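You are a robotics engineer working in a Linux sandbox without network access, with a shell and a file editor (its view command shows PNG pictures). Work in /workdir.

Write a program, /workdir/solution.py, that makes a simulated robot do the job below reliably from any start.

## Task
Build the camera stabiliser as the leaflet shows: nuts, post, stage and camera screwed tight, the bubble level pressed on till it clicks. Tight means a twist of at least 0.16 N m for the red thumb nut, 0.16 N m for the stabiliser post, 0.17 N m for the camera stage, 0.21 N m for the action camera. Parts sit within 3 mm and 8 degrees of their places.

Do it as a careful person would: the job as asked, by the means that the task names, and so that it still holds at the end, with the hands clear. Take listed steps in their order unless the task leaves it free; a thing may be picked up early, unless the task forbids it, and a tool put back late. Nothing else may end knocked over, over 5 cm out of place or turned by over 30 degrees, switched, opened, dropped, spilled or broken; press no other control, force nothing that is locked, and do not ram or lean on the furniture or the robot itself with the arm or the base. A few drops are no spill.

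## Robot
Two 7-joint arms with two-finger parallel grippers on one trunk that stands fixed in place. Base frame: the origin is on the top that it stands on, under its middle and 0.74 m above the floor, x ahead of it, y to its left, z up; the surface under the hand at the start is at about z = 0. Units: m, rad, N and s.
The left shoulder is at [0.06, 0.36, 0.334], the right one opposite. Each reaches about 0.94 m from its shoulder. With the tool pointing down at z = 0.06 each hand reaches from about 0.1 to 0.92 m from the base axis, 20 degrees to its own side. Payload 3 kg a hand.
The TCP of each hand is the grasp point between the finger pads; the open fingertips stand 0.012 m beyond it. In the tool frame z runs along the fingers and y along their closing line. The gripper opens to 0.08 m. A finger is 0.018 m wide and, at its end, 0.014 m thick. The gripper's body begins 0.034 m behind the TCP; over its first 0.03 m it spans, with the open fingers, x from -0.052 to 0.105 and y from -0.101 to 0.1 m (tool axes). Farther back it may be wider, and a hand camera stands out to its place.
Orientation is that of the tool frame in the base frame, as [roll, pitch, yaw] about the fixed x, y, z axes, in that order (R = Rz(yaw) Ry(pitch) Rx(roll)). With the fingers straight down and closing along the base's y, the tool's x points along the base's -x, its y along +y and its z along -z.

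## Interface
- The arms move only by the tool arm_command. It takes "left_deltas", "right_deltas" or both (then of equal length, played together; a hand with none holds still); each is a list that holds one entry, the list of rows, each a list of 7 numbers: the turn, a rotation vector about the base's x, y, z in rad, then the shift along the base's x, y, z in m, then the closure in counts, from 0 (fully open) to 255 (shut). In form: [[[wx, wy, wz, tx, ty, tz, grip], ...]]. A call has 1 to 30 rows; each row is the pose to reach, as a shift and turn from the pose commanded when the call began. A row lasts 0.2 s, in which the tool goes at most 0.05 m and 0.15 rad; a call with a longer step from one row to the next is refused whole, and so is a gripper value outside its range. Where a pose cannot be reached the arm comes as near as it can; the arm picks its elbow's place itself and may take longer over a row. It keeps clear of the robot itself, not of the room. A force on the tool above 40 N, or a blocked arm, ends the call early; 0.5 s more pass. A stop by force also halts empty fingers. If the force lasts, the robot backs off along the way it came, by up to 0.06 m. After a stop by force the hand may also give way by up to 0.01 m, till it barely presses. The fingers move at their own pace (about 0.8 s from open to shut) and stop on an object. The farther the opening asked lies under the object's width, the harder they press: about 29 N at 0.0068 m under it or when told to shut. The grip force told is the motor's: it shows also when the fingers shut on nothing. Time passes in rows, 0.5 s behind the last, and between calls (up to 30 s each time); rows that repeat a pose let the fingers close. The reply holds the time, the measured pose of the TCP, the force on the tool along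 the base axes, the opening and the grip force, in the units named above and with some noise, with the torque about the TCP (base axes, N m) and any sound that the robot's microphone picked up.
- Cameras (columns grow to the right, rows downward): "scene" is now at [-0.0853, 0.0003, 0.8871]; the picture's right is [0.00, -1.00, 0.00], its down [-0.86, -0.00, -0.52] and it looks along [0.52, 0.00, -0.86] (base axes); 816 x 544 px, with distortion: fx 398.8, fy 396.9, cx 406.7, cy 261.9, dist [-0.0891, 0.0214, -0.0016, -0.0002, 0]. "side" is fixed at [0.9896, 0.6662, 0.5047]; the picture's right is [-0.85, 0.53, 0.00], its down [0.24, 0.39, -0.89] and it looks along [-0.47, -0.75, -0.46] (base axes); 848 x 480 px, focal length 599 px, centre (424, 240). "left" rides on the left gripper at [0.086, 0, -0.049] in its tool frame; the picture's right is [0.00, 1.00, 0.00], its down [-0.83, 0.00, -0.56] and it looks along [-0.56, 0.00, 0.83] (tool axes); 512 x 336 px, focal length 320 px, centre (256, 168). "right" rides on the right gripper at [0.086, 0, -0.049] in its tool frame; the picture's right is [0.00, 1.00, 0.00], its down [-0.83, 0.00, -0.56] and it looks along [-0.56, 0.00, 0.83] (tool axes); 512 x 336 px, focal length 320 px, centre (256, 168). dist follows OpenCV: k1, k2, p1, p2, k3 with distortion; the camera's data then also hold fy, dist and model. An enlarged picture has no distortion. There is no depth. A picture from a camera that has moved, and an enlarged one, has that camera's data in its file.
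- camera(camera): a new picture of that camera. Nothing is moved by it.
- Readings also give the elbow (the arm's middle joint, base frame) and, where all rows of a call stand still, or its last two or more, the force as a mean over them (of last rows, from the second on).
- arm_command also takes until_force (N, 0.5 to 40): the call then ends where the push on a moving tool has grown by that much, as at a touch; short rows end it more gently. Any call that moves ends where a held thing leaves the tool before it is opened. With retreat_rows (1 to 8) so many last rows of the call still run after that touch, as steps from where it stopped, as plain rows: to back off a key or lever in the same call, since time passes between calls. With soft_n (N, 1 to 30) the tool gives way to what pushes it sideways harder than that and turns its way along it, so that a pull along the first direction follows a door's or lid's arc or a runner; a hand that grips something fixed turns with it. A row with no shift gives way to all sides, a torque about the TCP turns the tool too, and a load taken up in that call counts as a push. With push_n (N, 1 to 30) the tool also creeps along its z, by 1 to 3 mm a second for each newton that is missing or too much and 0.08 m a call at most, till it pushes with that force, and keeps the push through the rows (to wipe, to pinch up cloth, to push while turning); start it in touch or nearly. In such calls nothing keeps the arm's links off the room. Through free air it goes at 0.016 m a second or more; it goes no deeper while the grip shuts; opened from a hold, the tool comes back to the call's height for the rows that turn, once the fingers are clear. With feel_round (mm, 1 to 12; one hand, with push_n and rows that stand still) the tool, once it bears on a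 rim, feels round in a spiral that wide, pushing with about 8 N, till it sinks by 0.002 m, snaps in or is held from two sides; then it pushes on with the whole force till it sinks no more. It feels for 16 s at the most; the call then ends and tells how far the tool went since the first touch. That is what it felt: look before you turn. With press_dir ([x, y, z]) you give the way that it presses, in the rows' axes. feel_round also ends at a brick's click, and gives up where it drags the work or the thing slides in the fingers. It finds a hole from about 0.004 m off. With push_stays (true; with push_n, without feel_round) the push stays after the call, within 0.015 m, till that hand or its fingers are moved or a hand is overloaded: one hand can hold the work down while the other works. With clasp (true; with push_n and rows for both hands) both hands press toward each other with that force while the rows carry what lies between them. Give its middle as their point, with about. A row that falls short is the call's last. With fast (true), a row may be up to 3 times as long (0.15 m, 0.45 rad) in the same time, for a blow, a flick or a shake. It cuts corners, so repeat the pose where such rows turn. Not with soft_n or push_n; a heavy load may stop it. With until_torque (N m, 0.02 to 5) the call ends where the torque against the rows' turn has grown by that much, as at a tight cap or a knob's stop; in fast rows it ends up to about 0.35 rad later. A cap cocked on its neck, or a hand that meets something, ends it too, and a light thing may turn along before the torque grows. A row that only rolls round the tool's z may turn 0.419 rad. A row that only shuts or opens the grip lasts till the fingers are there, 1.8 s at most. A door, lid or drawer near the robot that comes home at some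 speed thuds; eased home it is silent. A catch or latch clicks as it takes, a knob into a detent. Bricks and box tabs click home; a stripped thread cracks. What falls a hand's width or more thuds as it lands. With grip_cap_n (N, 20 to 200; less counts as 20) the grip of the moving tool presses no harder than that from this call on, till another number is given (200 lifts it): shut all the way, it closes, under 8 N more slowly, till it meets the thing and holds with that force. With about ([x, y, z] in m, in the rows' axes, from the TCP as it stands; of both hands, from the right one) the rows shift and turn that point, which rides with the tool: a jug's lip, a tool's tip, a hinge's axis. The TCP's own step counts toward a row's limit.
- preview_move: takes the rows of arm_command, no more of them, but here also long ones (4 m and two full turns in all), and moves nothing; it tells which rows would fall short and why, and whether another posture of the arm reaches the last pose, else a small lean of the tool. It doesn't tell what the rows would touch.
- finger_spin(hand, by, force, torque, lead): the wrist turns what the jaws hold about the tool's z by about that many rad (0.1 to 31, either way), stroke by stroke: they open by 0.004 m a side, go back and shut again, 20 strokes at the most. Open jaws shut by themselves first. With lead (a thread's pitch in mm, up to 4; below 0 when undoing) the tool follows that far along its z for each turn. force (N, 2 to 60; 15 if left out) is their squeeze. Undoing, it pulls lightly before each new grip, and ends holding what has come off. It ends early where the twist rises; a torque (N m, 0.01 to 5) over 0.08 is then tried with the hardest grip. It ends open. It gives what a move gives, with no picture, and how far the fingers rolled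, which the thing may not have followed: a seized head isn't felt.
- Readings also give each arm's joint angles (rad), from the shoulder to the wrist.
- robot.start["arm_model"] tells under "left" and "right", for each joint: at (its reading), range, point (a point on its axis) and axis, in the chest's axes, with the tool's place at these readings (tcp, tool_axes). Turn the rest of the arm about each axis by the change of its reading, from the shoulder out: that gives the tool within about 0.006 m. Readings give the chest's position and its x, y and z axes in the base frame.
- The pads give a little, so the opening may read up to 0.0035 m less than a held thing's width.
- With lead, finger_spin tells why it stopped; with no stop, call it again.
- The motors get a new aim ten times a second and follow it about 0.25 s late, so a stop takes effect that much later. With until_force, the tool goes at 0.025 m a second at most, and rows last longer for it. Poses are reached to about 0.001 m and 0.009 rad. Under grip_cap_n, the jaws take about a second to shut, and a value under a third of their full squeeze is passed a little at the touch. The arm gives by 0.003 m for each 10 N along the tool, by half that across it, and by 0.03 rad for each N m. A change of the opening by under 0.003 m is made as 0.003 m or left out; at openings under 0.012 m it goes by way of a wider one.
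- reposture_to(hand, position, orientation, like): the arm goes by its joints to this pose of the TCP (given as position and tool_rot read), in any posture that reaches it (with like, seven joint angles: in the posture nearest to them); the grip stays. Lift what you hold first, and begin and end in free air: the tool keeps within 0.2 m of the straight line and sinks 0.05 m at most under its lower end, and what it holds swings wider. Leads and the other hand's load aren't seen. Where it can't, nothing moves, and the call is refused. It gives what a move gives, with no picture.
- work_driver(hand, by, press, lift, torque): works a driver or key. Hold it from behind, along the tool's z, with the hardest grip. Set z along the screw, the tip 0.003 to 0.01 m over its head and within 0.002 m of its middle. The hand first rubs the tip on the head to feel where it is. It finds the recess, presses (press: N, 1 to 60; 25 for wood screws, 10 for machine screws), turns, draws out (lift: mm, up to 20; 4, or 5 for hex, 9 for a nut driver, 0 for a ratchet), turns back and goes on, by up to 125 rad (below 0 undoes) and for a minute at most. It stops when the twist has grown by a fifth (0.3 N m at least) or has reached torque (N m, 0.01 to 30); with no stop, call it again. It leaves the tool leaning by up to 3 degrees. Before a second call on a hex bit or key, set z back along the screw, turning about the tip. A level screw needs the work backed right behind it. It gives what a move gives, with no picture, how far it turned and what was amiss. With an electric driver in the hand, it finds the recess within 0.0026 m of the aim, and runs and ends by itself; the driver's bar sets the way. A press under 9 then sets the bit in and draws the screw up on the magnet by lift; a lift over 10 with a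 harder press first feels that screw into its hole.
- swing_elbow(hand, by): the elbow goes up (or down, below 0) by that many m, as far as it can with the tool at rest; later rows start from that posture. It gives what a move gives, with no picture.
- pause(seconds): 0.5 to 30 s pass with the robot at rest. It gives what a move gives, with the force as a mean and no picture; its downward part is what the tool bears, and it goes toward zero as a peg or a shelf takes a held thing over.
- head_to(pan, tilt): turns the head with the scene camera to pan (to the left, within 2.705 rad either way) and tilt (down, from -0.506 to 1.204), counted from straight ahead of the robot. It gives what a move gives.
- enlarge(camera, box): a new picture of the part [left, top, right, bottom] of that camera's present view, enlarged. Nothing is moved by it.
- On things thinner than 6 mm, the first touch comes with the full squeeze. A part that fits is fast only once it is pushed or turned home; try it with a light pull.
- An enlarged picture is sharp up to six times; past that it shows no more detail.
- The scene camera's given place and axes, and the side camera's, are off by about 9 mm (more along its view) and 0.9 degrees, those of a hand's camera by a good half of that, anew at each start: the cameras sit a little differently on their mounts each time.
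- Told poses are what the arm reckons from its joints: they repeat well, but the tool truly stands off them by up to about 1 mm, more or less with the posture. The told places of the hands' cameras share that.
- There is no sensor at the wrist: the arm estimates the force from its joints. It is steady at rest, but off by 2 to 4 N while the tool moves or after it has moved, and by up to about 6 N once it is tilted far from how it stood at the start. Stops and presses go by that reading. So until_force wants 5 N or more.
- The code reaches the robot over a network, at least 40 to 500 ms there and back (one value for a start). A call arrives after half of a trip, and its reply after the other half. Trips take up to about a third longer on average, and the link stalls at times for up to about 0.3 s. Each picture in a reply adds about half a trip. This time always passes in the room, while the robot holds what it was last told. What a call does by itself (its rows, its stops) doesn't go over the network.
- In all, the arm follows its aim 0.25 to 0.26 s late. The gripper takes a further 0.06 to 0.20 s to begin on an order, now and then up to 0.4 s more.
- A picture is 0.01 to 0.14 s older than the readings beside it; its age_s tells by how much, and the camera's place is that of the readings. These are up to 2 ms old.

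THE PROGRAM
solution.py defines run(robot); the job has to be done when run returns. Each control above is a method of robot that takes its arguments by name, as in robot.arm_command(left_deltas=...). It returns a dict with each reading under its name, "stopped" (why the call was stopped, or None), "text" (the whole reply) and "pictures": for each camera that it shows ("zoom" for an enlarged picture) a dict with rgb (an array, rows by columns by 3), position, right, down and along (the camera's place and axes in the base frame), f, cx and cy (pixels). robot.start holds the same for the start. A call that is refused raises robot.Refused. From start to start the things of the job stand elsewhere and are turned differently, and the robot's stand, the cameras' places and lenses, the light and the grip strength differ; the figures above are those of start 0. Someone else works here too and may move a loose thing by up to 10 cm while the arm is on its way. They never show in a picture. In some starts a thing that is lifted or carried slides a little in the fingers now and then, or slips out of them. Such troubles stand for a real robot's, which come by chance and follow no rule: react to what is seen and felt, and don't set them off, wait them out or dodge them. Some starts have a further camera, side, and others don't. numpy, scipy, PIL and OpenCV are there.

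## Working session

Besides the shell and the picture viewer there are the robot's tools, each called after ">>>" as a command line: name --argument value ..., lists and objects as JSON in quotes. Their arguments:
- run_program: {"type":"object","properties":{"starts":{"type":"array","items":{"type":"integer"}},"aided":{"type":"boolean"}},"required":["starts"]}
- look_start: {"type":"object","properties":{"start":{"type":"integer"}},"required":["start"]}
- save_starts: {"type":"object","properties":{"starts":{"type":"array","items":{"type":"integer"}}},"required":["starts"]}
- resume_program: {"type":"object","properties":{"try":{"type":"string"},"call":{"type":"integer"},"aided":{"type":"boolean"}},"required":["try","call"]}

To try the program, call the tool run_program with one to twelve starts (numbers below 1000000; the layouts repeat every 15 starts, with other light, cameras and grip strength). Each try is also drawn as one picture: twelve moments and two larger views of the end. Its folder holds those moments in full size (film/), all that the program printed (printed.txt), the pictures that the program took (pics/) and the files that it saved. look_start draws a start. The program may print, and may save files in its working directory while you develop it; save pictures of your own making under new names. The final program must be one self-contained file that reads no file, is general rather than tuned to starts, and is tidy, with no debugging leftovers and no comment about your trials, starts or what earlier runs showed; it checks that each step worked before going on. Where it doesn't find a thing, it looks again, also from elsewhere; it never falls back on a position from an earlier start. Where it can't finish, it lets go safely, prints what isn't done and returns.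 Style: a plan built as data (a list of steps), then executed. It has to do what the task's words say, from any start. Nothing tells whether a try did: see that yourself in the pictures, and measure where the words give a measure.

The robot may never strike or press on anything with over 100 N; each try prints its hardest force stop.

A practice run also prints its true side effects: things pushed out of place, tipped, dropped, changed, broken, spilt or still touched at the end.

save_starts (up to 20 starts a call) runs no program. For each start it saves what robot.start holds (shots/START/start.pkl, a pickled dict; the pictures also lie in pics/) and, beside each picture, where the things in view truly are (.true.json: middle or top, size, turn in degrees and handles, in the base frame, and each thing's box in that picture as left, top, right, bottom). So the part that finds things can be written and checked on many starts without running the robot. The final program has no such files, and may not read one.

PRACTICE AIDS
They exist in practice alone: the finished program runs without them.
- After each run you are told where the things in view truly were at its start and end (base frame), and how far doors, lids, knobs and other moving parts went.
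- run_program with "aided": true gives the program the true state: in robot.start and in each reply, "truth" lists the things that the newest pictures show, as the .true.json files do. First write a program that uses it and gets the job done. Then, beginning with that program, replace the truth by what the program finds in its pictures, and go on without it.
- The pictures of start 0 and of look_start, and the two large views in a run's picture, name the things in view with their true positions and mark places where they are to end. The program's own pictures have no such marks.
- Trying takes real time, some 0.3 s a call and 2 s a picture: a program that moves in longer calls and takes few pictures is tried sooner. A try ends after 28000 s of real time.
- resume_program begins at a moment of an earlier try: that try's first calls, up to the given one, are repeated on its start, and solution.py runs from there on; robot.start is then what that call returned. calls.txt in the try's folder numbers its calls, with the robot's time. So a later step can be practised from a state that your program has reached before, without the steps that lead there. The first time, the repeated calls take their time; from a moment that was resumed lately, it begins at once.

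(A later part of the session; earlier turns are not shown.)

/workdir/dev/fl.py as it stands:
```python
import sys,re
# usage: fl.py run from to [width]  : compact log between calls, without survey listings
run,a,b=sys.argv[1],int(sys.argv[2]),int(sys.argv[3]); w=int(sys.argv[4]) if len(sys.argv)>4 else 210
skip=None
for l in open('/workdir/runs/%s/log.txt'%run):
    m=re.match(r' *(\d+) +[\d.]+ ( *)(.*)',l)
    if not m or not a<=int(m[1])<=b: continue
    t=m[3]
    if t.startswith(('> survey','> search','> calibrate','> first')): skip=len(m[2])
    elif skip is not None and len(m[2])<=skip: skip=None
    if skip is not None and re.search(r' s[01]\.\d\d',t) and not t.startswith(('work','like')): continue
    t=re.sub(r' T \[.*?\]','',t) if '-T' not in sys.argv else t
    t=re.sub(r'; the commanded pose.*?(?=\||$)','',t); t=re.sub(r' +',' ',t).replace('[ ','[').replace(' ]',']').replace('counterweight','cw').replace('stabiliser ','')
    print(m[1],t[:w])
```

>>> run_program --starts '[45,46,47,48,49,50,51,52,53,54,55,56]' --aided true

```text
start 45: the program ran to its end; ended at 1785 s after 911 calls; force stops 0; side effects: none; picture: runs/024_start45/film.png
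truly, at the start (base frame, m): large counterweight middle [0.311, -0.319, 0.005], turned -131.0 degrees; large counterweight middle [0.411, -0.161, 0.017], turned -104.0 degrees; small counterweight middle [0.495, -0.149, 0.017], turned 82.0 degrees; large counterweight middle [0.621, -0.231, 0.017], turned -150.0 degrees; large counterweight middle [0.571, -0.392, 0.005], turned 117.0 degrees; small counterweight middle [0.426, -0.358, 0.013], turned 2.0 degrees; bearing ring middle [0.671, -0.051, 0.012], turned -159.0 degrees; gimbal handle middle [0.395, 0.27, 0.052], turned -147.0 degrees; top collar middle [0.641, 0.302, 0.018], turned -47.0 degrees; red thumb nut middle [0.374, -0.051, 0.019], turned -92.0 degrees; red thumb nut middle [0.331, -0.241, 0.013], turned 81.0 degrees; stabiliser post middle [0.41, 0.2, 0.095], turned 90.0 degrees; camera stage middle [0.484, 0.296, 0.026], turned 102.0 degrees; action camera middle [0.551, 0.274, 0.032], turned 89.0 degrees; bubble level middle [0.655, 0.109, 0.019], turned -105.0 degrees; stabiliser foot middle [0.495, 0.0, 0.039], turned 90.0 degrees
truly, at the end (base frame, m): large counterweight middle [0.502, 0.073, 0.039], turned -48.0 degrees; large counterweight middle [0.503, 0.074, 0.029], turned -157.0 degrees; small counterweight middle [0.503, 0.074, 0.048], turned -11.0 degrees; large counterweight middle [0.491, -0.07, 0.029], turned 131.0 degrees; large counterweight middle [0.49, -0.071, 0.039], turned 151.0 degrees; small counterweight middle [0.491, -0.07, 0.048], turned 16.0 degrees; bearing ring middle [0.497, 0.001, 0.143], turned -88.0 degrees; gimbal handle middle [0.472, 0.008, 0.127], turned -106.0 degrees; top collar middle [0.496, 0.002, 0.173], turned -3.0 degrees; red thumb nut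 middle [0.502, 0.073, 0.06], turned -123.0 degrees; red thumb nut middle [0.49, -0.07, 0.06], turned -87.0 degrees; stabiliser post middle [0.496, 0.002, 0.107], turned -113.0 degrees; camera stage middle [0.496, 0.002, 0.193], turned 178.0 degrees; action camera middle [0.5, 0.002, 0.227], turned 95.0 degrees; bubble level middle [0.496, 0.002, 0.253], turned -122.0 degrees; tour t-shirt middle [0.286, -0.486, 0.035], its own corners (two of the hem, then the upper outer ends) [[0.262, -0.426, 0.001], [0.309, -0.477, 0.001], [0.275, -0.592, 0.001], [0.247, -0.511, 0.001]], the middle of its top edge [0.265, -0.502, 0.077], 17% lying open
put on a large counterweight: the two views of the large counterweight do not agree
put on the collar: the top collar does not go home
put on the collar: the top collar does not go home
press on the bubble level: the bubble level does not lie in the fingers as it should
left 0 t 1785.4 wall 4169

start 46: the program ran to its end; ended at 1796 s after 749 calls; force stops 3, the hardest at 45 N; side effects: none; picture: runs/024_start46/film.png
truly, at the start (base frame, m): large counterweight middle [0.63, -0.295, 0.017], turned 69.0 degrees; large counterweight middle [0.332, -0.467, 0.011], turned 168.0 degrees; small counterweight middle [0.376, -0.366, 0.017], turned -1.0 degrees; large counterweight middle [0.582, -0.505, 0.005], turned 66.0 degrees; large counterweight middle [0.585, -0.395, 0.017], turned 144.0 degrees; small counterweight middle [0.298, -0.373, 0.005], turned 19.0 degrees; bearing ring middle [0.648, 0.237, 0.016], turned 28.0 degrees; gimbal handle middle [0.48, 0.174, 0.026], turned -58.0 degrees; top collar middle [0.618, 0.138, 0.018], turned -149.0 degrees; red thumb nut middle [0.613, -0.186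, 0.019], turned -155.0 degrees; red thumb nut middle [0.486, -0.459, 0.012], turned -59.0 degrees; stabiliser post middle [0.41, 0.1, 0.095], turned 90.0 degrees; camera stage middle [0.498, 0.107, 0.026], turned 151.0 degrees; action camera middle [0.347, 0.132, 0.032], turned -121.0 degrees; bubble level middle [0.607, -0.068, 0.019], turned -95.0 degrees; stabiliser foot middle [0.495, -0.1, 0.039], turned 90.0 degrees
truly, at the end (base frame, m): large counterweight middle [0.487, -0.073, 0.039], turned -88.0 degrees; large counterweight middle [0.49, -0.217, 0.039], turned -71.0 degrees; small counterweight middle [0.487, -0.073, 0.048], turned 91.0 degrees; large counterweight middle [0.491, -0.217, 0.029], turned 1.0 degrees; large counterweight middle [0.487, -0.073, 0.029], turned -139.0 degrees; small counterweight middle [0.49, -0.217, 0.049], turned 14.0 degrees; bearing ring middle [0.649, 0.238, 0.016], turned 28.0 degrees; gimbal handle middle [0.481, 0.174, 0.026], turned -58.0 degrees; top collar middle [0.619, 0.139, 0.018], turned -149.0 degrees; red thumb nut middle [0.487, -0.072, 0.06], turned 58.0 degrees; red thumb nut middle [0.56, -0.376, 0.019], turned 99.0 degrees; stabiliser post middle [0.411, 0.101, 0.095], turned 90.0 degrees; camera stage middle [0.499, 0.108, 0.026], turned 151.0 degrees; action camera middle [0.346, 0.133, 0.032], turned -123.0 degrees; bubble level middle [0.608, -0.067, 0.019], turned -95.0 degrees; tour t-shirt middle [0.286, -0.586, 0.035], its own corners (two of the hem, then the upper outer ends) [[0.262, -0.526, 0.001], [0.309, -0.577, 0.001], [0.276, -0.692, 0.001], [0.247, -0.61, 0.001]], the middle of its top edge [0.265, -0.602, 0.077], 17% lying open
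put on a large counterweight: the large counterweight slipped out of the fingers
put on a large counterweight: the large counterweight slipped out of the fingers
screw on a thumb nut: the work is not where it was
screw on a thumb nut: the work is not where it was
screw on a thumb nut: the red thumb nut does not go onto its pin
screw on a thumb nut: the red thumb nut does not go onto its pin
screw on a thumb nut: the red thumb nut slipped out of the fingers
screw on a thumb nut: the red thumb nut does not go onto its pin
screw on a thumb nut: the red thumb nut does not go onto its pin
screw on a thumb nut: the red thumb nut does not go onto its pin
left 12 t 1795.4 wall 5228

start 47: the program ran to its end; ended at 1837 s after 855 calls; force stops 7, the hardest at 80 N; side effects: none; picture: runs/024_start47/film.png
truly, at the start (base frame, m): large counterweight middle [0.59, -0.055, 0.017], turned -90.0 degrees; large counterweight middle [0.472, -0.225, 0.017], turned 42.0 degrees; small counterweight middle [0.303, -0.273, 0.005], turned 148.0 degrees; large counterweight middle [0.402, -0.356, 0.015], turned -125.0 degrees; large counterweight middle [0.567, -0.416, 0.005], turned -33.0 degrees; small counterweight middle [0.611, -0.164, 0.017], turned -88.0 degrees; bearing ring middle [0.521, 0.341, 0.016], turned -10.0 degrees; gimbal handle middle [0.293, 0.26, 0.014], turned 146.0 degrees; top collar middle [0.62, 0.031, 0.018], turned 68.0 degrees; red thumb nut middle [0.632, -0.372, 0.007], turned -25.0 degrees; red thumb nut middle [0.452, -0.132, 0.019], turned -91.0 degrees; stabiliser post middle [0.41, 0.2, 0.095], turned 90.0 degrees; camera stage middle [0.382, 0.078, 0.026], turned 119.0 degrees; action camera middle [0.56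, 0.176, 0.032], turned -178.0 degrees; bubble level middle [0.402, 0.012, 0.019], turned 0.0 degrees; stabiliser foot middle [0.495, 0.0, 0.039], turned 90.0 degrees
truly, at the end (base frame, m): large counterweight middle [0.562, -0.236, 0.029], turned -133.0 degrees; large counterweight middle [0.551, -0.379, 0.029], turned -51.0 degrees; small counterweight middle [0.551, -0.38, 0.049], turned -141.0 degrees; large counterweight middle [0.562, -0.236, 0.039], turned -108.0 degrees; large counterweight middle [0.551, -0.379, 0.039], turned 37.0 degrees; small counterweight middle [0.562, -0.236, 0.048], turned 176.0 degrees; bearing ring middle [0.53, 0.293, 0.016], turned -9.0 degrees; gimbal handle middle [0.293, 0.26, 0.014], turned 146.0 degrees; top collar middle [0.629, -0.017, 0.018], turned 68.0 degrees; red thumb nut middle [0.501, -0.125, 0.019], turned -99.0 degrees; red thumb nut middle [0.562, -0.235, 0.06], turned -180.0 degrees; stabiliser post middle [0.419, 0.151, 0.095], turned 90.0 degrees; camera stage middle [0.391, 0.029, 0.026], turned 119.0 degrees; action camera middle [0.569, 0.128, 0.032], turned -179.0 degrees; bubble level middle [0.411, -0.036, 0.019], turned 0.0 degrees; tour t-shirt middle [0.286, -0.486, 0.035], its own corners (two of the hem, then the upper outer ends) [[0.262, -0.426, 0.001], [0.309, -0.477, 0.001], [0.275, -0.592, 0.001], [0.247, -0.511, 0.001]], the middle of its top edge [0.265, -0.502, 0.077], 17% lying open
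put on a small counterweight: the fingers did not close well on the small counterweight
screw on a thumb nut: the work is not where it was
screw on a thumb nut: the red thumb nut does not go onto its pin
screw on a thumb nut: the red thumb nut does not go onto its pin
screw on a thumb nut: the red thumb nut does not go onto its pin
screw on a thumb nut: the red thumb nut does not go onto its pin
screw on a thumb nut: the red thumb nut does not go onto its pin
screw on a thumb nut: the red thumb nut does not go onto its pin
screw on a thumb nut: the red thumb nut does not go onto its pin
left 12 t 1837.1 wall 6296

start 48: the program ran to its end; ended at 1643 s after 771 calls; force stops 0; side effects: none; picture: runs/024_start48/film.png
truly, at the start (base frame, m): large counterweight middle [0.641, -0.276, 0.017], turned 5.0 degrees; large counterweight middle [0.315, -0.053, 0.005], turned 48.0 degrees; small counterweight middle [0.526, -0.389, 0.005], turned -36.0 degrees; large counterweight middle [0.42, -0.099, 0.017], turned -99.0 degrees; large counterweight middle [0.45, -0.397, 0.005], turned -14.0 degrees; small counterweight middle [0.36, -0.126, 0.017], turned -91.0 degrees; bearing ring middle [0.64, 0.161, 0.016], turned 86.0 degrees; gimbal handle middle [0.285, 0.246, 0.014], turned -170.0 degrees; top collar middle [0.435, 0.311, 0.018], turned 153.0 degrees; red thumb nut middle [0.351, -0.32, 0.019], turned -131.0 degrees; red thumb nut middle [0.635, -0.13, 0.019], turned -20.0 degrees; stabiliser post middle [0.41, 0.2, 0.095], turned 90.0 degrees; camera stage middle [0.39, 0.111, 0.026], turned 117.0 degrees; action camera middle [0.511, 0.246, 0.032], turned 102.0 degrees; bubble level middle [0.57, 0.021, 0.019], turned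 -153.0 degrees; stabiliser foot middle [0.495, 0.0, 0.039], turned 90.0 degrees
truly, at the end (base frame, m): large counterweight middle [0.469, -0.066, 0.029], turned -103.0 degrees; large counterweight middle [0.519, 0.068, 0.029], turned 124.0 degrees; small counterweight middle [0.47, -0.066, 0.048], turned 20.0 degrees; large counterweight middle [0.469, -0.066, 0.039], turned -149.0 degrees; large counterweight middle [0.519, 0.068, 0.039], turned 36.0 degrees; small counterweight middle [0.519, 0.069, 0.048], turned 174.0 degrees; bearing ring middle [0.494, 0.001, 0.143], turned 159.0 degrees; gimbal handle middle [0.518, -0.008, 0.127], turned 67.0 degrees; top collar middle [0.494, 0.001, 0.173], turned -123.0 degrees; red thumb nut middle [0.469, -0.066, 0.06], turned -177.0 degrees; red thumb nut middle [0.519, 0.069, 0.06], turned -43.0 degrees; stabiliser post middle [0.494, 0.001, 0.107], turned 41.0 degrees; camera stage middle [0.494, 0.001, 0.193], turned -111.0 degrees; action camera middle [0.498, 0.0, 0.227], turned 80.0 degrees; bubble level middle [0.494, 0.001, 0.253], turned 167.0 degrees; tour t-shirt middle [0.286, -0.486, 0.035], its own corners (two of the hem, then the upper outer ends) [[0.262, -0.426, 0.001], [0.309, -0.477, 0.001], [0.276, -0.592, 0.001], [0.247, -0.51, 0.001]], the middle of its top edge [0.265, -0.502, 0.077], 17% lying open
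put on a large counterweight: the large counterweight has moved
put on a large counterweight: the two views of the large counterweight do not agree
left 0 t 1643.3 wall 3742

start 49: the program ran to its end; ended at 1490 s after 700 calls; force stops 0; side effects: none; picture: runs/024_start49/film.png
truly, at the start (base frame, m): large counterweight middle [0.464, -0.23, 0.017], turned -125.0 degrees; large counterweight middle [0.291, -0.277, 0.005], turned -38.0 degrees; small counterweight middle [0.575, -0.354, 0.014], turned -171.0 degrees; large counterweight middle [0.338, -0.108, 0.014], turned 137.0 degrees; large counterweight middle [0.645, -0.184, 0.017], turned 28.0 degrees; small counterweight middle [0.47, -0.314, 0.017], turned 48.0 degrees; bearing ring middle [0.378, 0.324, 0.016], turned -86.0 degrees; gimbal handle middle [0.307, 0.241, 0.015], turned 24.0 degrees; top collar middle [0.335, 0.046, 0.012], turned 131.0 degrees; red thumb nut middle [0.336, -0.356, 0.01], turned -21.0 degrees; red thumb nut middle [0.645, -0.364, 0.007], turned 118.0 degrees; stabiliser post middle [0.41, 0.2, 0.095], turned 90.0 degrees; camera stage middle [0.409, 0.098, 0.026], turned -137.0 degrees; action camera middle [0.532, 0.161, 0.032], turned 36.0 degrees; bubble level middle [0.636, 0.015, 0.019], turned 111.0 degrees; stabiliser foot middle [0.495, 0.0, 0.039], turned 90.0 degrees
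truly, at the end (base frame, m): large counterweight middle [0.494, -0.072, 0.029], turned 145.0 degrees; large counterweight middle [0.495, -0.071, 0.039], turned 36.0 degrees; small counterweight middle [0.495, -0.071, 0.049], turned -152.0 degrees; large counterweight middle [0.495, 0.072, 0.029], turned -7.0 degrees; large counterweight middle [0.496, 0.073, 0.039], turned 103.0 degrees; small counterweight middle [0.496, 0.073, 0.048], turned 145.0 degrees; bearing ring middle [0.378, 0.324, 0.016], turned -86.0 degrees; gimbal handle middle [0.307, 0.241, 0.015], turned 25.0 degrees; top collar middle [0.334, 0.046, 0.012], turned 131.0 degrees; red thumb nut middle [0.536, -0.188, 0.019], turned 25.0 degrees; red thumb nut middle [0.495, 0.073, 0.06], turned -23.0 degrees; stabiliser post middle [0.41, 0.2, 0.095], turned 90.0 degrees; camera stage middle [0.409, 0.098, 0.026], turned -137.0 degrees; action camera middle [0.532, 0.161, 0.032], turned 36.0 degrees; bubble level middle [0.636, 0.015, 0.019], turned 111.0 degrees; tour t-shirt middle [0.286, -0.486, 0.035], its own corners (two of the hem, then the upper outer ends) [[0.262, -0.426, 0.001], [0.309, -0.477, 0.001], [0.275, -0.592, 0.001], [0.247, -0.511, 0.001]], the middle of its top edge [0.264, -0.502, 0.077], 17% lying open
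screw on a thumb nut: the red thumb nut slipped out of the fingers
screw on a thumb nut: the red thumb nut slipped out of the fingers
screw on a thumb nut: the red thumb nut slipped out of the fingers
screw on a thumb nut: the red thumb nut slipped out of the fingers
screw on a thumb nut: found no way to take the red thumb nut
screw on a thumb nut: the red thumb nut slipped out of the fingers
screw on a thumb nut: found no way to take the red thumb nut
screw on a thumb nut: the red thumb nut slipped out of the fingers
screw on a thumb nut: the red thumb nut does not lie in the fingers as it should
left 11 t 1490.3 wall 2994

start 50: the program ran to its end; ended at 1590 s after 795 calls; force stops 0; side effects: none; picture: runs/024_start50/film.png
truly, at the start (base frame, m): large counterweight middle [0.574, -0.135, 0.017], turned 63.0 degrees; large counterweight middle [0.378, -0.227, 0.017], turned -4.0 degrees; small counterweight middle [0.419, -0.105, 0.017], turned 56.0 degrees; large counterweight middle [0.624, -0.225, 0.017], turned -132.0 degrees; large counterweight middle [0.349, -0.072, 0.017], turned 142.0 degrees; small counterweight middle [0.391, -0.167, 0.017], turned 96.0 degrees; bearing ring middle [0.545, 0.301, 0.016], turned -135.0 degrees; gimbal handle middle [0.296, 0.151, 0.014], turned 161.0 degrees; top collar middle [0.576, 0.033, 0.018], turned 37.0 degrees; red thumb nut middle [0.567, -0.3, 0.019], turned 173.0 degrees; red thumb nut middle [0.519, -0.37, 0.007], turned -117.0 degrees; stabiliser post middle [0.41, 0.2, 0.095], turned 90.0 degrees; camera stage middle [0.466, 0.201, 0.026], turned 66.0 degrees; action camera middle [0.336, 0.288, 0.029], turned 6.0 degrees; bubble level middle [0.624, 0.365, 0.011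], turned -6.0 degrees; stabiliser foot middle [0.495, 0.0, 0.039], turned 90.0 degrees
truly, at the end (base frame, m): large counterweight middle [0.501, 0.068, 0.029], turned -33.0 degrees; large counterweight middle [0.501, 0.069, 0.039], turned -70.0 degrees; small counterweight middle [0.501, 0.068, 0.048], turned 7.0 degrees; large counterweight middle [0.48, -0.074, 0.039], turned 136.0 degrees; large counterweight middle [0.48, -0.074, 0.029], turned 46.0 degrees; small counterweight middle [0.479, -0.074, 0.048], turned 29.0 degrees; bearing ring middle [0.49, -0.003, 0.144], turned 134.0 degrees; gimbal handle middle [0.514, -0.009, 0.126], turned 74.0 degrees; top collar middle [0.49, -0.003, 0.173], turned 94.0 degrees; red thumb nut middle [0.501, 0.068, 0.06], turned -40.0 degrees; red thumb nut middle [0.479, -0.074, 0.06], turned 35.0 degrees; stabiliser post middle [0.49, -0.003, 0.107], turned 55.0 degrees; camera stage middle [0.49, -0.003, 0.193], turned 141.0 degrees; action camera middle [0.493, -0.004, 0.227], turned 72.0 degrees; bubble level middle [0.49, -0.003, 0.253], turned -83.0 degrees; tour t-shirt middle [0.286, -0.486, 0.035], its own corners (two of the hem, then the upper outer ends) [[0.262, -0.426, 0.001], [0.309, -0.477, 0.001], [0.276, -0.592, 0.001], [0.247, -0.51, 0.001]], the middle of its top edge [0.265, -0.502, 0.077], 17% lying open
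put on the handle: the work is not where it was
screw on the camera: the action camera has come off its thread
left 0 t 1590.1 wall 3661

start 51: the program ran to its end; ended at 1470 s after 757 calls; force stops 0; side effects: none; picture: runs/024_start51/film.png
truly, at the start (base frame, m): large counterweight middle [0.637, -0.244, 0.017], turned 132.0 degrees; large counterweight middle [0.456, -0.245, 0.017], turned 112.0 degrees; small counterweight middle [0.62, -0.162, 0.017], turned -105.0 degrees; large counterweight middle [0.39, -0.517, 0.005], turned -178.0 degrees; large counterweight middle [0.361, -0.23, 0.017], turned -129.0 degrees; small counterweight middle [0.598, -0.5, 0.005], turned -10.0 degrees; bearing ring middle [0.352, -0.064, 0.016], turned 173.0 degrees; gimbal handle middle [0.549, 0.085, 0.026], turned -3.0 degrees; top collar middle [0.628, -0.063, 0.018], turned -65.0 degrees; red thumb nut middle [0.555, -0.194, 0.019], turned 68.0 degrees; red thumb nut middle [0.463, -0.325, 0.019], turned -152.0 degrees; stabiliser post middle [0.41, 0.1, 0.095], turned 90.0 degrees; camera stage middle [0.483, 0.057, 0.026], turned 125.0 degrees; action camera middle [0.325, 0.174, 0.025], turned 0.0 degrees; bubble level middle [0.654, -0.012, 0.019], turned 23.0 degrees; stabiliser foot middle [0.495, -0.1, 0.039], turned 90.0 degrees
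truly, at the end (base frame, m): large counterweight middle [0.502, -0.031, 0.039], turned 60.0 degrees; large counterweight middle [0.503, -0.031, 0.029], turned 93.0 degrees; small counterweight middle [0.503, -0.03, 0.048], turned -20.0 degrees; large counterweight middle [0.492, -0.174, 0.039], turned -94.0 degrees; large counterweight middle [0.491, -0.174, 0.029], turned 103.0 degrees; small counterweight middle [0.492, -0.174, 0.048], turned 60.0 degrees; bearing ring middle [0.497, -0.102, 0.144], turned -99.0 degrees; gimbal handle middle [0.522, -0.104, 0.126], turned 86.0 degrees; top collar middle [0.498, -0.103, 0.173], turned 52.0 degrees; red thumb nut middle [0.503, -0.031, 0.06], turned 155.0 degrees; red thumb nut middle [0.491, -0.174, 0.06], turned 166.0 degrees; stabiliser post middle [0.497, -0.102, 0.107], turned -168.0 degrees; camera stage middle [0.497, -0.102, 0.193], turned 124.0 degrees; action camera middle [0.501, -0.102, 0.227], turned 98.0 degrees; bubble level middle [0.497, -0.102, 0.253], turned 63.0 degrees; tour t-shirt middle [0.286, -0.586, 0.033], its own corners (two of the hem, then the upper outer ends) [[0.262, -0.526, 0.001], [0.309, -0.577, 0.001], [0.276, -0.692, 0.002], [0.247, -0.61, 0.001]], the middle of its top edge [0.262, -0.601, 0.076], 17% lying open
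left 0 t 1470.2 wall 3876

start 52: the program ran to its end; ended at 1426 s after 720 calls; force stops 0; side effects: none; picture: runs/024_start52/film.png
truly, at the start (base frame, m): large counterweight middle [0.569, -0.291, 0.005], turned 128.0 degrees; large counterweight middle [0.423, -0.179, 0.017], turned -175.0 degrees; small counterweight middle [0.612, 0.078, 0.017], turned -75.0 degrees; large counterweight middle [0.576, -0.143, 0.017], turned -29.0 degrees; large counterweight middle [0.347, -0.264, 0.012], turned 1.0 degrees; small counterweight middle [0.33, 0.033, 0.011], turned 152.0 degrees; bearing ring middle [0.619, 0.194, 0.016], turned 107.0 degrees; gimbal handle middle [0.292, 0.288, 0.014], turned -157.0 degrees; top collar middle [0.658, 0.399, 0.018], turned -30.0 degrees; red thumb nut middle [0.423, -0.04, 0.019], turned -132.0 degrees; red thumb nut middle [0.461, -0.263, 0.013], turned -178.0 degrees; stabiliser post middle [0.41, 0.3, 0.095], turned 90.0 degrees; camera stage middle [0.459, 0.377, 0.026], turned -66.0 degrees; action camera middle [0.559, 0.285, 0.032], turned 139.0 degrees; bubble level middle [0.637, 0.446, 0.019], turned -179.0 degrees; stabiliser foot middle [0.495, 0.1, 0.039], turned 90.0 degrees
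truly, at the end (base frame, m): large counterweight middle [0.495, 0.026, 0.039], turned -144.0 degrees; large counterweight middle [0.495, 0.026, 0.029], turned 92.0 degrees; small counterweight middle [0.497, 0.17, 0.048], turned -151.0 degrees; large counterweight middle [0.497, 0.17, 0.029], turned -120.0 degrees; large counterweight middle [0.498, 0.17, 0.039], turned 89.0 degrees; small counterweight middle [0.494, 0.027, 0.048], turned 93.0 degrees; bearing ring middle [0.496, 0.099, 0.143], turned 44.0 degrees; gimbal handle middle [0.521, 0.095, 0.127], turned 81.0 degrees; top collar middle [0.496, 0.099, 0.173], turned -139.0 degrees; red thumb nut middle [0.497, 0.17, 0.06], turned -136.0 degrees; red thumb nut middle [0.495, 0.026, 0.06], turned 101.0 degrees; stabiliser post middle [0.496, 0.098, 0.107], turned 80.0 degrees; camera stage middle [0.496, 0.098, 0.193], turned 103.0 degrees; action camera middle [0.499, 0.098, 0.227], turned 82.0 degrees; bubble level middle [0.496, 0.098, 0.253], turned 135.0 degrees; orange patch lead middle [0.34, 0.65, 0.003]
put on a large counterweight: the fingers did not close well on the large counterweight
left 0 t 1425.5 wall 3484

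start 53: the program ran to its end; ended at 1792 s after 806 calls; force stops 0; side effects: none; picture: runs/024_start53/film.png
truly, at the start (base frame, m): large counterweight middle [0.369, -0.409, 0.017], turned 173.0 degrees; large counterweight middle [0.325, -0.301, 0.011], turned 178.0 degrees; small counterweight middle [0.553, -0.433, 0.017], turned 110.0 degrees; large counterweight middle [0.471, -0.42, 0.017], turned 93.0 degrees; large counterweight middle [0.564, -0.29, 0.017], turned -155.0 degrees; small counterweight middle [0.6, -0.149, 0.017], turned 160.0 degrees; bearing ring middle [0.617, -0.079, 0.016], turned 113.0 degrees; gimbal handle middle [0.56, 0.074, 0.026], turned 146.0 degrees; top collar middle [0.663, 0.145, 0.018], turned 164.0 degrees; red thumb nut middle [0.498, -0.494, 0.007], turned -161.0 degrees; red thumb nut middle [0.368, -0.227, 0.019], turned -48.0 degrees; stabiliser post middle [0.41, 0.1, 0.095], turned 90.0 degrees; camera stage middle [0.478, 0.082, 0.026], turned -179.0 degrees; action camera middle [0.364, 0.015, 0.032], turned -44.0 degrees; bubble level middle [0.686, 0.04, 0.011], turned 113.0 degrees; tour t-shirt middle [0.286, -0.586, 0.035], its own corners (two of the hem, then the upper outer ends) [[0.262, -0.526, 0.001], [0.309, -0.577, 0.001], [0.276, -0.692, 0.001], [0.247, -0.61, 0.001]], the middle of its top edge [0.265, -0.602, 0.077], 17% lying open
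truly, at the end (base frame, m): large counterweight middle [0.489, -0.17, 0.039], turned -105.0 degrees; large counterweight middle [0.489, -0.17, 0.029], turned 94.0 degrees; small counterweight middle [0.489, -0.17, 0.048], turned -166.0 degrees; large counterweight middle [0.502, -0.027, 0.039], turned -150.0 degrees; large counterweight middle [0.502, -0.027, 0.029], turned 125.0 degrees; small counterweight middle [0.502, -0.027, 0.048], turned -117.0 degrees; bearing ring middle [0.496, -0.098, 0.143], turned 34.0 degrees; gimbal handle middle [0.521, -0.103, 0.127], turned 79.0 degrees; top collar middle [0.496, -0.099, 0.173], turned -160.0 degrees; red thumb nut middle [0.489, -0.17, 0.06], turned 21.0 degrees; red thumb nut middle [0.502, -0.027, 0.06], turned 96.0 degrees; stabiliser post middle [0.496, -0.099, 0.107], turned -131.0 degrees; camera stage middle [0.496, -0.099, 0.193], turned 68.0 degrees; action camera middle [0.499, -0.098, 0.227], turned 93.0 degrees; bubble level middle [0.496, -0.099, 0.253], turned 165.0 degrees; tour t-shirt middle [0.286, -0.586, 0.035], its own corners (two of the hem, then the upper outer ends) [[0.262, -0.526, 0.001], [0.309, -0.577, 0.001], [0.276, -0.692, 0.001], [0.247, -0.61, 0.001]], the middle of its top edge [0.265, -0.602, 0.077], 17% lying open
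put on a large counterweight: the two views of the large counterweight do not agree
left 0 t 1791.5 wall 4038

start 54: the program ran to its end; ended at 1986 s after 831 calls; force stops 8, the hardest at 55 N; side effects: none; picture: runs/024_start54/film.png
truly, at the start (base frame, m): large counterweight middle [0.392, -0.129, 0.017], turned -108.0 degrees; large counterweight middle [0.399, 0.078, 0.017], turned -99.0 degrees; small counterweight middle [0.508, -0.092, 0.017], turned 88.0 degrees; large counterweight middle [0.321, 0.059, 0.005], turned -37.0 degrees; large counterweight middle [0.319, -0.203, 0.005], turned 64.0 degrees; small counterweight middle [0.413, -0.259, 0.012], turned -157.0 degrees; bearing ring middle [0.643, 0.204, 0.016], turned 59.0 degrees; gimbal handle middle [0.511, 0.443, 0.02], turned -86.0 degrees; top collar middle [0.557, 0.084, 0.018], turned 34.0 degrees; red thumb nut middle [0.458, -0.179, 0.019], turned -138.0 degrees; red thumb nut middle [0.376, -0.037, 0.019], turned 156.0 degrees; stabiliser post middle [0.41, 0.3, 0.095], turned 90.0 degrees; camera stage middle [0.354, 0.246, 0.026], turned -104.0 degrees; action camera middle [0.506, 0.253, 0.032], turned -143.0 degrees; bubble level middle [0.66, 0.413, 0.019], turned -141.0 degrees; stabiliser foot middle [0.495, 0.1, 0.039], turned 90.0 degrees
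truly, at the end (base frame, m): large counterweight middle [0.482, -0.08, 0.039], turned -162.0 degrees; large counterweight middle [0.482, -0.081, 0.029], turned -81.0 degrees; small counterweight middle [0.482, -0.08, 0.048], turned -178.0 degrees; large counterweight middle [0.489, -0.225, 0.029], turned -18.0 degrees; large counterweight middle [0.489, -0.224, 0.039], turned 114.0 degrees; small counterweight middle [0.489, -0.224, 0.049], turned -70.0 degrees; bearing ring middle [0.643, 0.194, 0.016], turned 59.0 degrees; gimbal handle middle [0.511, 0.434, 0.02], turned -84.0 degrees; top collar middle [0.558, 0.074, 0.018], turned 35.0 degrees; red thumb nut middle [0.38, 0.019, 0.019], turned -6.0 degrees; red thumb nut middle [0.482, -0.08, 0.06], turned -28.0 degrees; stabiliser post middle [0.41, 0.289, 0.095], turned 90.0 degrees; camera stage middle [0.354, 0.236, 0.026], turned -104.0 degrees; action camera middle [0.507, 0.244, 0.032], turned -143.0 degrees; bubble level middle [0.66, 0.403, 0.019], turned -141.0 degrees; orange patch lead middle [0.339, 0.65, 0.003]
screw on a thumb nut: the work is not where it was
screw on a thumb nut: the red thumb nut does not go onto its pin
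screw on a thumb nut: the red thumb nut does not go onto its pin
screw on a thumb nut: the red thumb nut does not go onto its pin
screw on a thumb nut: the red thumb nut does not go onto its pin
screw on a thumb nut: the red thumb nut does not go onto its pin
screw on a thumb nut: the red thumb nut does not go onto its pin
screw on a thumb nut: the red thumb nut does not go onto its pin
left 12 t 1986.0 wall 6685

start 55: the program ran to its end; ended at 1362 s after 719 calls; force stops 1, the hardest at 64 N; side effects: none; picture: runs/024_start55/film.png
truly, at the start (base frame, m): large counterweight middle [0.392, -0.093, 0.017], turned 114.0 degrees; large counterweight middle [0.374, -0.181, 0.017], turned 74.0 degrees; small counterweight middle [0.565, -0.338, 0.017], turned 143.0 degrees; large counterweight middle [0.404, -0.25, 0.017], turned 14.0 degrees; large counterweight middle [0.608, -0.132, 0.017], turned -1.0 degrees; small counterweight middle [0.65, -0.049, 0.017], turned -141.0 degrees; bearing ring middle [0.459, 0.349, 0.016], turned 58.0 degrees; gimbal handle middle [0.568, 0.166, 0.026], turned -97.0 degrees; top collar middle [0.671, 0.098, 0.013], turned 57.0 degrees; red thumb nut middle [0.463, -0.392, 0.007], turned 39.0 degrees; red thumb nut middle [0.566, -0.27, 0.019], turned 37.0 degrees; stabiliser post middle [0.41, 0.2, 0.095], turned 90.0 degrees; camera stage middle [0.389, 0.094, 0.026], turned 94.0 degrees; action camera middle [0.601, 0.302, 0.032], turned -51.0 degrees; bubble level middle [0.631, 0.054, 0.019], turned 126.0 degrees; tour t-shirt middle [0.286, -0.486, 0.035], its own corners (two of the hem, then the upper outer ends) [[0.262, -0.426, 0.001], [0.309, -0.477, 0.001], [0.276, -0.592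, 0.001], [0.247, -0.51, 0.001]], the middle of its top edge [0.265, -0.502, 0.077], 17% lying open
truly, at the end (base frame, m): large counterweight middle [0.555, 0.149, 0.029], turned 11.0 degrees; large counterweight middle [0.555, 0.148, 0.039], turned -46.0 degrees; small counterweight middle [0.492, 0.019, 0.048], turned -155.0 degrees; large counterweight middle [0.492, 0.019, 0.039], turned -86.0 degrees; large counterweight middle [0.492, 0.019, 0.029], turned -100.0 degrees; small counterweight middle [0.555, 0.149, 0.048], turned -75.0 degrees; bearing ring middle [0.523, 0.084, 0.143], turned -32.0 degrees; gimbal handle middle [0.546, 0.075, 0.126], turned 69.0 degrees; top collar middle [0.523, 0.084, 0.174], turned 161.0 degrees; red thumb nut middle [0.492, 0.019, 0.06], turned 167.0 degrees; red thumb nut middle [0.555, 0.149, 0.06], turned 169.0 degrees; stabiliser post middle [0.523, 0.084, 0.107], turned -140.0 degrees; camera stage middle [0.523, 0.084, 0.197], turned -156.0 degrees; action camera middle [0.602, 0.302, 0.032], turned -50.0 degrees; bubble level middle [0.384, -0.159, 0.019], turned 125.0 degrees; tour t-shirt middle [0.286, -0.486, 0.035], its own corners (two of the hem, then the upper outer ends) [[0.262, -0.426, 0.001], [0.309, -0.477, 0.001], [0.276, -0.592, 0.001], [0.247, -0.51, 0.001]], the middle of its top edge [0.265, -0.502, 0.077], 17% lying open
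point the handle ahead: the handle does not stay as it is turned
screw on the stage: the work is not where it was
screw on the stage: the two views of the camera stage do not agree
screw on the stage: the camera stage is not where it was seen
screw on the stage: the camera stage is not where it was seen
screw on the stage: no camera stage is to be seen
screw on the stage: the camera stage is not where it was seen
screw on the stage: the camera stage is not where it was seen
screw on the stage: the camera stage is not where it was seen
left 4 t 1361.6 wall 3104

start 56: the program ran to its end; ended at 1747 s after 799 calls; force stops 2, the hardest at 45 N; side effects: none; picture: runs/024_start56/film.png
truly, at the start (base frame, m): large counterweight middle [0.391, -0.092, 0.017], turned -54.0 degrees; large counterweight middle [0.359, -0.225, 0.017], turned -98.0 degrees; small counterweight middle [0.629, -0.192, 0.017], turned 173.0 degrees; large counterweight middle [0.513, -0.28, 0.017], turned -95.0 degrees; large counterweight middle [0.591, -0.058, 0.017], turned -98.0 degrees; small counterweight middle [0.372, -0.289, 0.017], turned 58.0 degrees; bearing ring middle [0.664, 0.218, 0.016], turned -164.0 degrees; gimbal handle middle [0.364, 0.108, 0.026], turned 92.0 degrees; top collar middle [0.561, 0.01, 0.018], turned -27.0 degrees; red thumb nut middle [0.627, -0.115, 0.019], turned 55.0 degrees; red thumb nut middle [0.643, -0.377, 0.007], turned -152.0 degrees; stabiliser post middle [0.41, 0.2, 0.095], turned 90.0 degrees; camera stage middle [0.534, 0.161, 0.026], turned -171.0 degrees; action camera middle [0.551, 0.261, 0.032], turned 157.0 degrees; bubble level middle [0.64, 0.174, 0.019], turned -105.0 degrees; stabiliser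 foot middle [0.495, 0.0, 0.039], turned 90.0 degrees
truly, at the end (base frame, m): large counterweight middle [0.502, -0.379, 0.029], turned -134.0 degrees; large counterweight middle [0.549, -0.244, 0.039], turned -29.0 degrees; small counterweight middle [0.549, -0.244, 0.048], turned -117.0 degrees; large counterweight middle [0.503, -0.38, 0.039], turned -35.0 degrees; large counterweight middle [0.549, -0.243, 0.029], turned -74.0 degrees; small counterweight middle [0.503, -0.38, 0.049], turned 126.0 degrees; bearing ring middle [0.665, 0.218, 0.016], turned -164.0 degrees; gimbal handle middle [0.365, 0.108, 0.026], turned 92.0 degrees; top collar middle [0.562, 0.01, 0.018], turned -27.0 degrees; red thumb nut middle [0.549, -0.244, 0.06], turned 48.0 degrees; red thumb nut middle [0.426, -0.02, 0.019], turned -177.0 degrees; stabiliser post middle [0.411, 0.2, 0.095], turned 90.0 degrees; camera stage middle [0.535, 0.161, 0.026], turned -171.0 degrees; action camera middle [0.552, 0.261, 0.032], turned 157.0 degrees; bubble level middle [0.641, 0.174, 0.019], turned -105.0 degrees; tour t-shirt middle [0.286, -0.486, 0.035], its own corners (two of the hem, then the upper outer ends) [[0.262, -0.426, 0.001], [0.309, -0.477, 0.001], [0.275, -0.592, 0.001], [0.247, -0.511, 0.001]], the middle of its top edge [0.264, -0.502, 0.077], 17% lying open
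screw on a thumb nut: the work is not where it was
screw on a thumb nut: the red thumb nut does not go onto its pin
screw on a thumb nut: the red thumb nut does not go onto its pin
screw on a thumb nut: the red thumb nut does not go onto its pin
screw on a thumb nut: the red thumb nut does not go onto its pin
screw on a thumb nut: the red thumb nut does not go onto its pin
screw on a thumb nut: the red thumb nut does not go onto its pin
screw on a thumb nut: the red thumb nut does not go onto its pin
left 12 t 1747.1 wall 6346
```

```bash
cd /workdir; for s in 46 47 54 56; do echo == $s; grep -E "STEP|FAILED" runs/024_start$s/log.txt | grep -A4 "STEP 8" | head -7 | cut -c1-150; done
```

```text
== 46
  273  549.0  === STEP 8 screw on a thumb nut wall 913
  299  596.7    FAILED the work is not where it was
  299  596.7   FAILED the work is not where it was
  309  621.0  === STEP 8 screw on a thumb nut wall 1120
  333  673.2    FAILED the work is not where it was
  333  673.2   FAILED the work is not where it was
  335  682.1    FAILED the arm was held up on its way
== 47
  213  372.2  === STEP 8 screw on a thumb nut wall 692
  251  436.6    FAILED the work is not where it was
  251  436.6   FAILED the work is not where it was
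  253  444.1    FAILED the arm was held up on its way
  261  452.2  === STEP 8 screw on a thumb nut wall 999
  337  636.7   FAILED the red thumb nut does not go onto its pin
  347  659.3  === STEP 8 screw on a thumb nut wall 1864
== 54
  192  336.9  === STEP 8 screw on a thumb nut wall 650
  217  388.9    FAILED the work is not where it was
  217  388.9   FAILED the work is not where it was
  219  398.1    FAILED the arm was held up on its way
  227  408.2  === STEP 8 screw on a thumb nut wall 888
  323  678.0   FAILED the red thumb nut does not go onto its pin
  334  701.0  === STEP 8 screw on a thumb nut wall 1939
== 56
  187  301.7  === STEP 8 screw on a thumb nut wall 591
  210  337.5    FAILED the work is not where it was
  210  337.5   FAILED the work is not where it was
  212  346.5    FAILED the arm was held up on its way
  220  356.5  === STEP 8 screw on a thumb nut wall 812
  290  524.5   FAILED the red thumb nut does not go onto its pin
  301  548.8  === STEP 8 screw on a thumb nut wall 1802
```

```bash
cd /workdir; python dev/fl.py 024_start56 187 222 260 -T | grep -v " work 0.[01]"
```

```text
187 work 0.33 [495.2 1.2 12.] yaw 89.8 tilt 0.0
187 work 0.33 [495.2 1.2 12.] yaw 89.8 tilt 0.0
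187 work 0.34 [494.8 1. 12.] yaw 90.5 tilt 0.0
187 work 0.33 [495.3 1.2 12.] yaw 89.6 tilt 0.0
187 work 0.25 [495.6 1.4 12.] yaw 26.7 tilt 0.0
187 work 0.24 [495.4 1.7 12.] yaw 21.5 tilt 0.0
187 work 0.20 [495.5 1.5 12.] yaw 14.8 tilt 0.0
187 height 1.0 True small cw [495. -70.7 45.] yaw 89.8 tilt 0.0 s0.80 | err [-1. 1.3 0.5] true yaw 144.0 tilt 0 foot foot [495.2 1.2 12.] yaw 89.8 tilt 0.0 s0.00 | err [0.2 1.2 -0.1] true yaw 90.0 tilt 0
187 === STEP 8 screw on a thumb nut wall 591
187 > fetch 
187 > examine right red thumb nut
188 . r n5 g0 p [604.7 -114. 129.7] yaw 0.3 tilt 0.2 F [1.2, 0.7, 1.5] T [-0.22, 0.1, 0.06] gap 80.0 gf 0 el 0.59 q 
190 . r n13 g0 p [628.1 -114.5 96.6] yaw 90.2 tilt 0.1 F [1.1, 0.7, 0.6] T [-0.08, 0.09, 0.08] gap 80.0 gf 0 el 0.56 q [0.3 0.5 0.1 2. -0.1 0.6 -1.1] 
191 red thumb nut [627. -114.4 12.] yaw -0.8 tilt 0.0 s0.61 | err [0. 0.6 0.] true yaw 55.0 tilt 0
191 > grip right red thumb nut 
192 . r n2 g121 p [627. -114.6 82.9] yaw 89.3 tilt 0.1 F [1.4, -0.3, 1.6] T [-0.13, -0.03, 0.08] gap 41.8 gf 0 el 0.56 q 
193 likeness grip 0.74 red thumb nut [626.7 -114.8 12.] yaw -0.8 tilt 0.0 s0.61 | err [-0.3 0.2 0.] true yaw 55.0 tilt 0
194 . r n1 g121 p [626.8 -114.7 72.8] yaw 89.3 tilt 0.1 F [1.3, 0.5, 0.5] T [-0.16, 0.05, 0.05] gap 41.8 gf 0 el 0.55 q 
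195 . r n5 g121 _force=8 p [626.9 -114.8 27.8] yaw 89.3 tilt 0.1 F [1.4, 0.2, 2.0] T [-0.14, 0.18, -0.01] gap 41.8 gf 0 el 0.53 q 
196 . r n1 g255 p [626.8 -114.9 27.8] yaw 89.3 tilt 0.1 F [1.2, 0.2, 2.0] T [-0.13, 0.17, -0.01] gap 26.2 gf 27 el 0.53 q 
196 grasp [627. -114.4 28.] yaw -90.8 tilt 180.0 gap 42 margin 18 cost 0.21 load [-0. 0. 15.8] yaw -89.9 tilt 179.9
197 . r n3 g255 p [626.8 -115.2 47.9] yaw 89.3 tilt 0.1 F [0.1, -0.2, 0.2] T [-0.23, 0.0, 0.09] gap 26.2 gf 27 el 0.54 q 
198 . r n2 g255 p [626.1 -115. 82.9] yaw 89.3 tilt 0.1 F [1.4, 0.0, 0.4] T [-0.16, -0.03, 0.01] gap 26.2 gf 27 el 0.56 q 
199 . r n11 g255 p [494.9 73.3 126.3] yaw 15.3 tilt 0.4 F [1.9, 0.1, 1.1] T [-0.09, 0.05, -0.07] gap 26.2 gf 27 el 0.58 q [0.9 0.5 -0.1 2. 0.1 0.7 0.5] 
200 . r n10 g255 p [495.3 73.5 126.3] yaw -118.0 tilt 0.3 F [0.7, -0.4, 0.9] T [0.05, 0.04, 0.13] gap 26.2 gf 27 el 0.56 q [0.2 0.6 0.6 2. -0.4 0.8 -3.2] 
200 > thread_on right 
200 > line_up right 
201 likeness measure_load 0.77 red thumb nut [496.4 74.6 112.1] yaw 152.0 tilt 0.4 s0.61 | err [1.4 0.5 1.1] true yaw -152.0 tilt 0
201 work 0.50 [496.3 0.5 12.] yaw 90.4 tilt 0.0
202 . r n1 g255 p [495.3 71.7 125.4] yaw -117.9 tilt 0.8 F [0.3, 0.1, 0.5] T [-0.1, -0.04, 0.01] gap 26.2 gf 27 el 0.56 q 
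203 likeness measure_load 0.77 red thumb nut [496.7 73.4 111.3] yaw 151.9 tilt 0.2 s0.61 | err [1.7 1.3 1.3] true yaw -152.0 tilt 1
203 work 0.53 [495.7 0.8 12.] yaw 90.2 tilt 0.0
203 tip [495.7 72.7 65.8] home [494.5 71.6 66.8] yaw 62.0 tilt 179.0 load [1.6 0.8 13.8] yaw -89.9 tilt 179.0 foot [495.7 0.8 12.] yaw 90.2 tilt 0.0
204 . r n5 g255 p [495. 71.4 82.4] yaw -117.9 tilt 1.3 F [1.0, -0.8, 0.5] T [-0.1, 0.06, -0.04] gap 26.2 gf 27 el 0.54 q 
205 . r n4 g255 _force=8 p [494.5 72. 76.7] yaw -117.8 tilt 1.2 F [2.4, -0.4, 1.9] T [-0.11, 0.05, 0.02] gap 26.2 gf 27 el 0.54 q stopped in row 3: F was asked
205 > thread_bites right
206 . r n7 g255 push_n=8 p [494.4 72.2 76.5] yaw -169.5 tilt 0.9 F [0.4, -4.0, 8.6] T [-0.06, 0.06, 0.01] gap 26.2 gf 27 el 0.55 q 
207 . r n4 g255 p [493.3 72.3 76.5] yaw -169.3 tilt 0.9 F [0.8, -2.1, -5.9] T [-0.04, -0.02, 0.01] gap 26.2 gf 27 el 0.55 q 
208 . r n3 g255 p [493.7 73. 76.3] yaw -169.4 tilt 0.8 F [-2.6, -4.4, 3.4] T [-0.09, -0.02, -0.06] gap 26.2 gf 27 el 0.55 q 
208 bites False
209 . r n5 g255 p [493.1 73.2 122.1] yaw -169.3 tilt 1.4 F [1.0, 0.5, -5.6] T [0.03, 0.0, 0.0] gap 27.1 gf 26 el 0.57 q 
209 > line_up right 
210 likeness measure_load 0.59 red thumb nut [495.9 74.6 106.7] yaw 100.8 tilt 9.6 s0.61 | err [2.9 -0.6 3.6] true yaw 156.0 tilt 15
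210 FAILED the work is not where it was
210 FAILED the work is not where it was
210 > free_hands
211 . r n1 g255 p [493.1 72.9 121.9] yaw -169.4 tilt 1.2 F [0.9, 1.6, -4.3] T [-0.04, -0.01, -0.01] gap 27.1 gf 27 el 0.57 q 
211 > lay_down right
212 . r n11 g255 p [546.8 -242.3 70.8] yaw -169.5 tilt 0.5 F [2.8, 3.1, 13.3] T [0.09, 0.16, -0.04] gap 26.2 gf 27 el 0.60 q [-0.1 0.4 0.3 2.4 -0.3 0.4 -2.9] 
212 FAILED the arm was held up on its way
213 . r n7 g255 _force=8 p [546.8 -242.8 71.1] yaw -169.5 tilt 0.7 F [0.7, -1.0, -3.0] T [-0.13, 0.01, -0.18] gap 26.2 gf 27 el 0.60 q stopped in row 1: F was asked
214 . r n1 g133 p [546.6 -241.9 70.1] yaw -169.5 tilt 0.7 F [1.0, 0.9, 0.7] T [-0.17, 0.17, 0.06] gap 38.2 gf 0 el 0.60 q 
215 . r n3 g133 p [546.6 -242.2 125.3] yaw -169.5 tilt 0.6 F [1.0, 0.0, 1.0] T [-0.09, 0.15, -0.05] gap 38.2 gf 0 el 0.62 q 
215 > survey
216 . r n7 g133 p [546.7 -241.9 380.4] yaw -169.5 tilt 0.6 F [0.8, -0.4, 0.1] T [-0.06, -0.04, -0.01] gap 38.2 gf 0 el 0.66 q 
217 . r repo n1 g0 p [360.5 -620. 360.3] yaw -34.5 tilt 0.2 F [0.8, 1.3, 0.9] T [-0.24, 0.07, -0.07] gap 38.2 gf 0 el 0.65 q 
220 === STEP 8 screw on a thumb nut wall 812
220 > fetch 
220 > examine right red thumb nut
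221 . r n11 g0 p [629.7 -355.7 116.7] yaw -59.9 tilt 0.2 F [0.3, 0.5, 0.4] T [-0.24, 0.0, 0.0] gap 80.0 gf 0 el 0.59 q [-0. 0.4 0. 2.1 -0. 0.6 1.1] 
```

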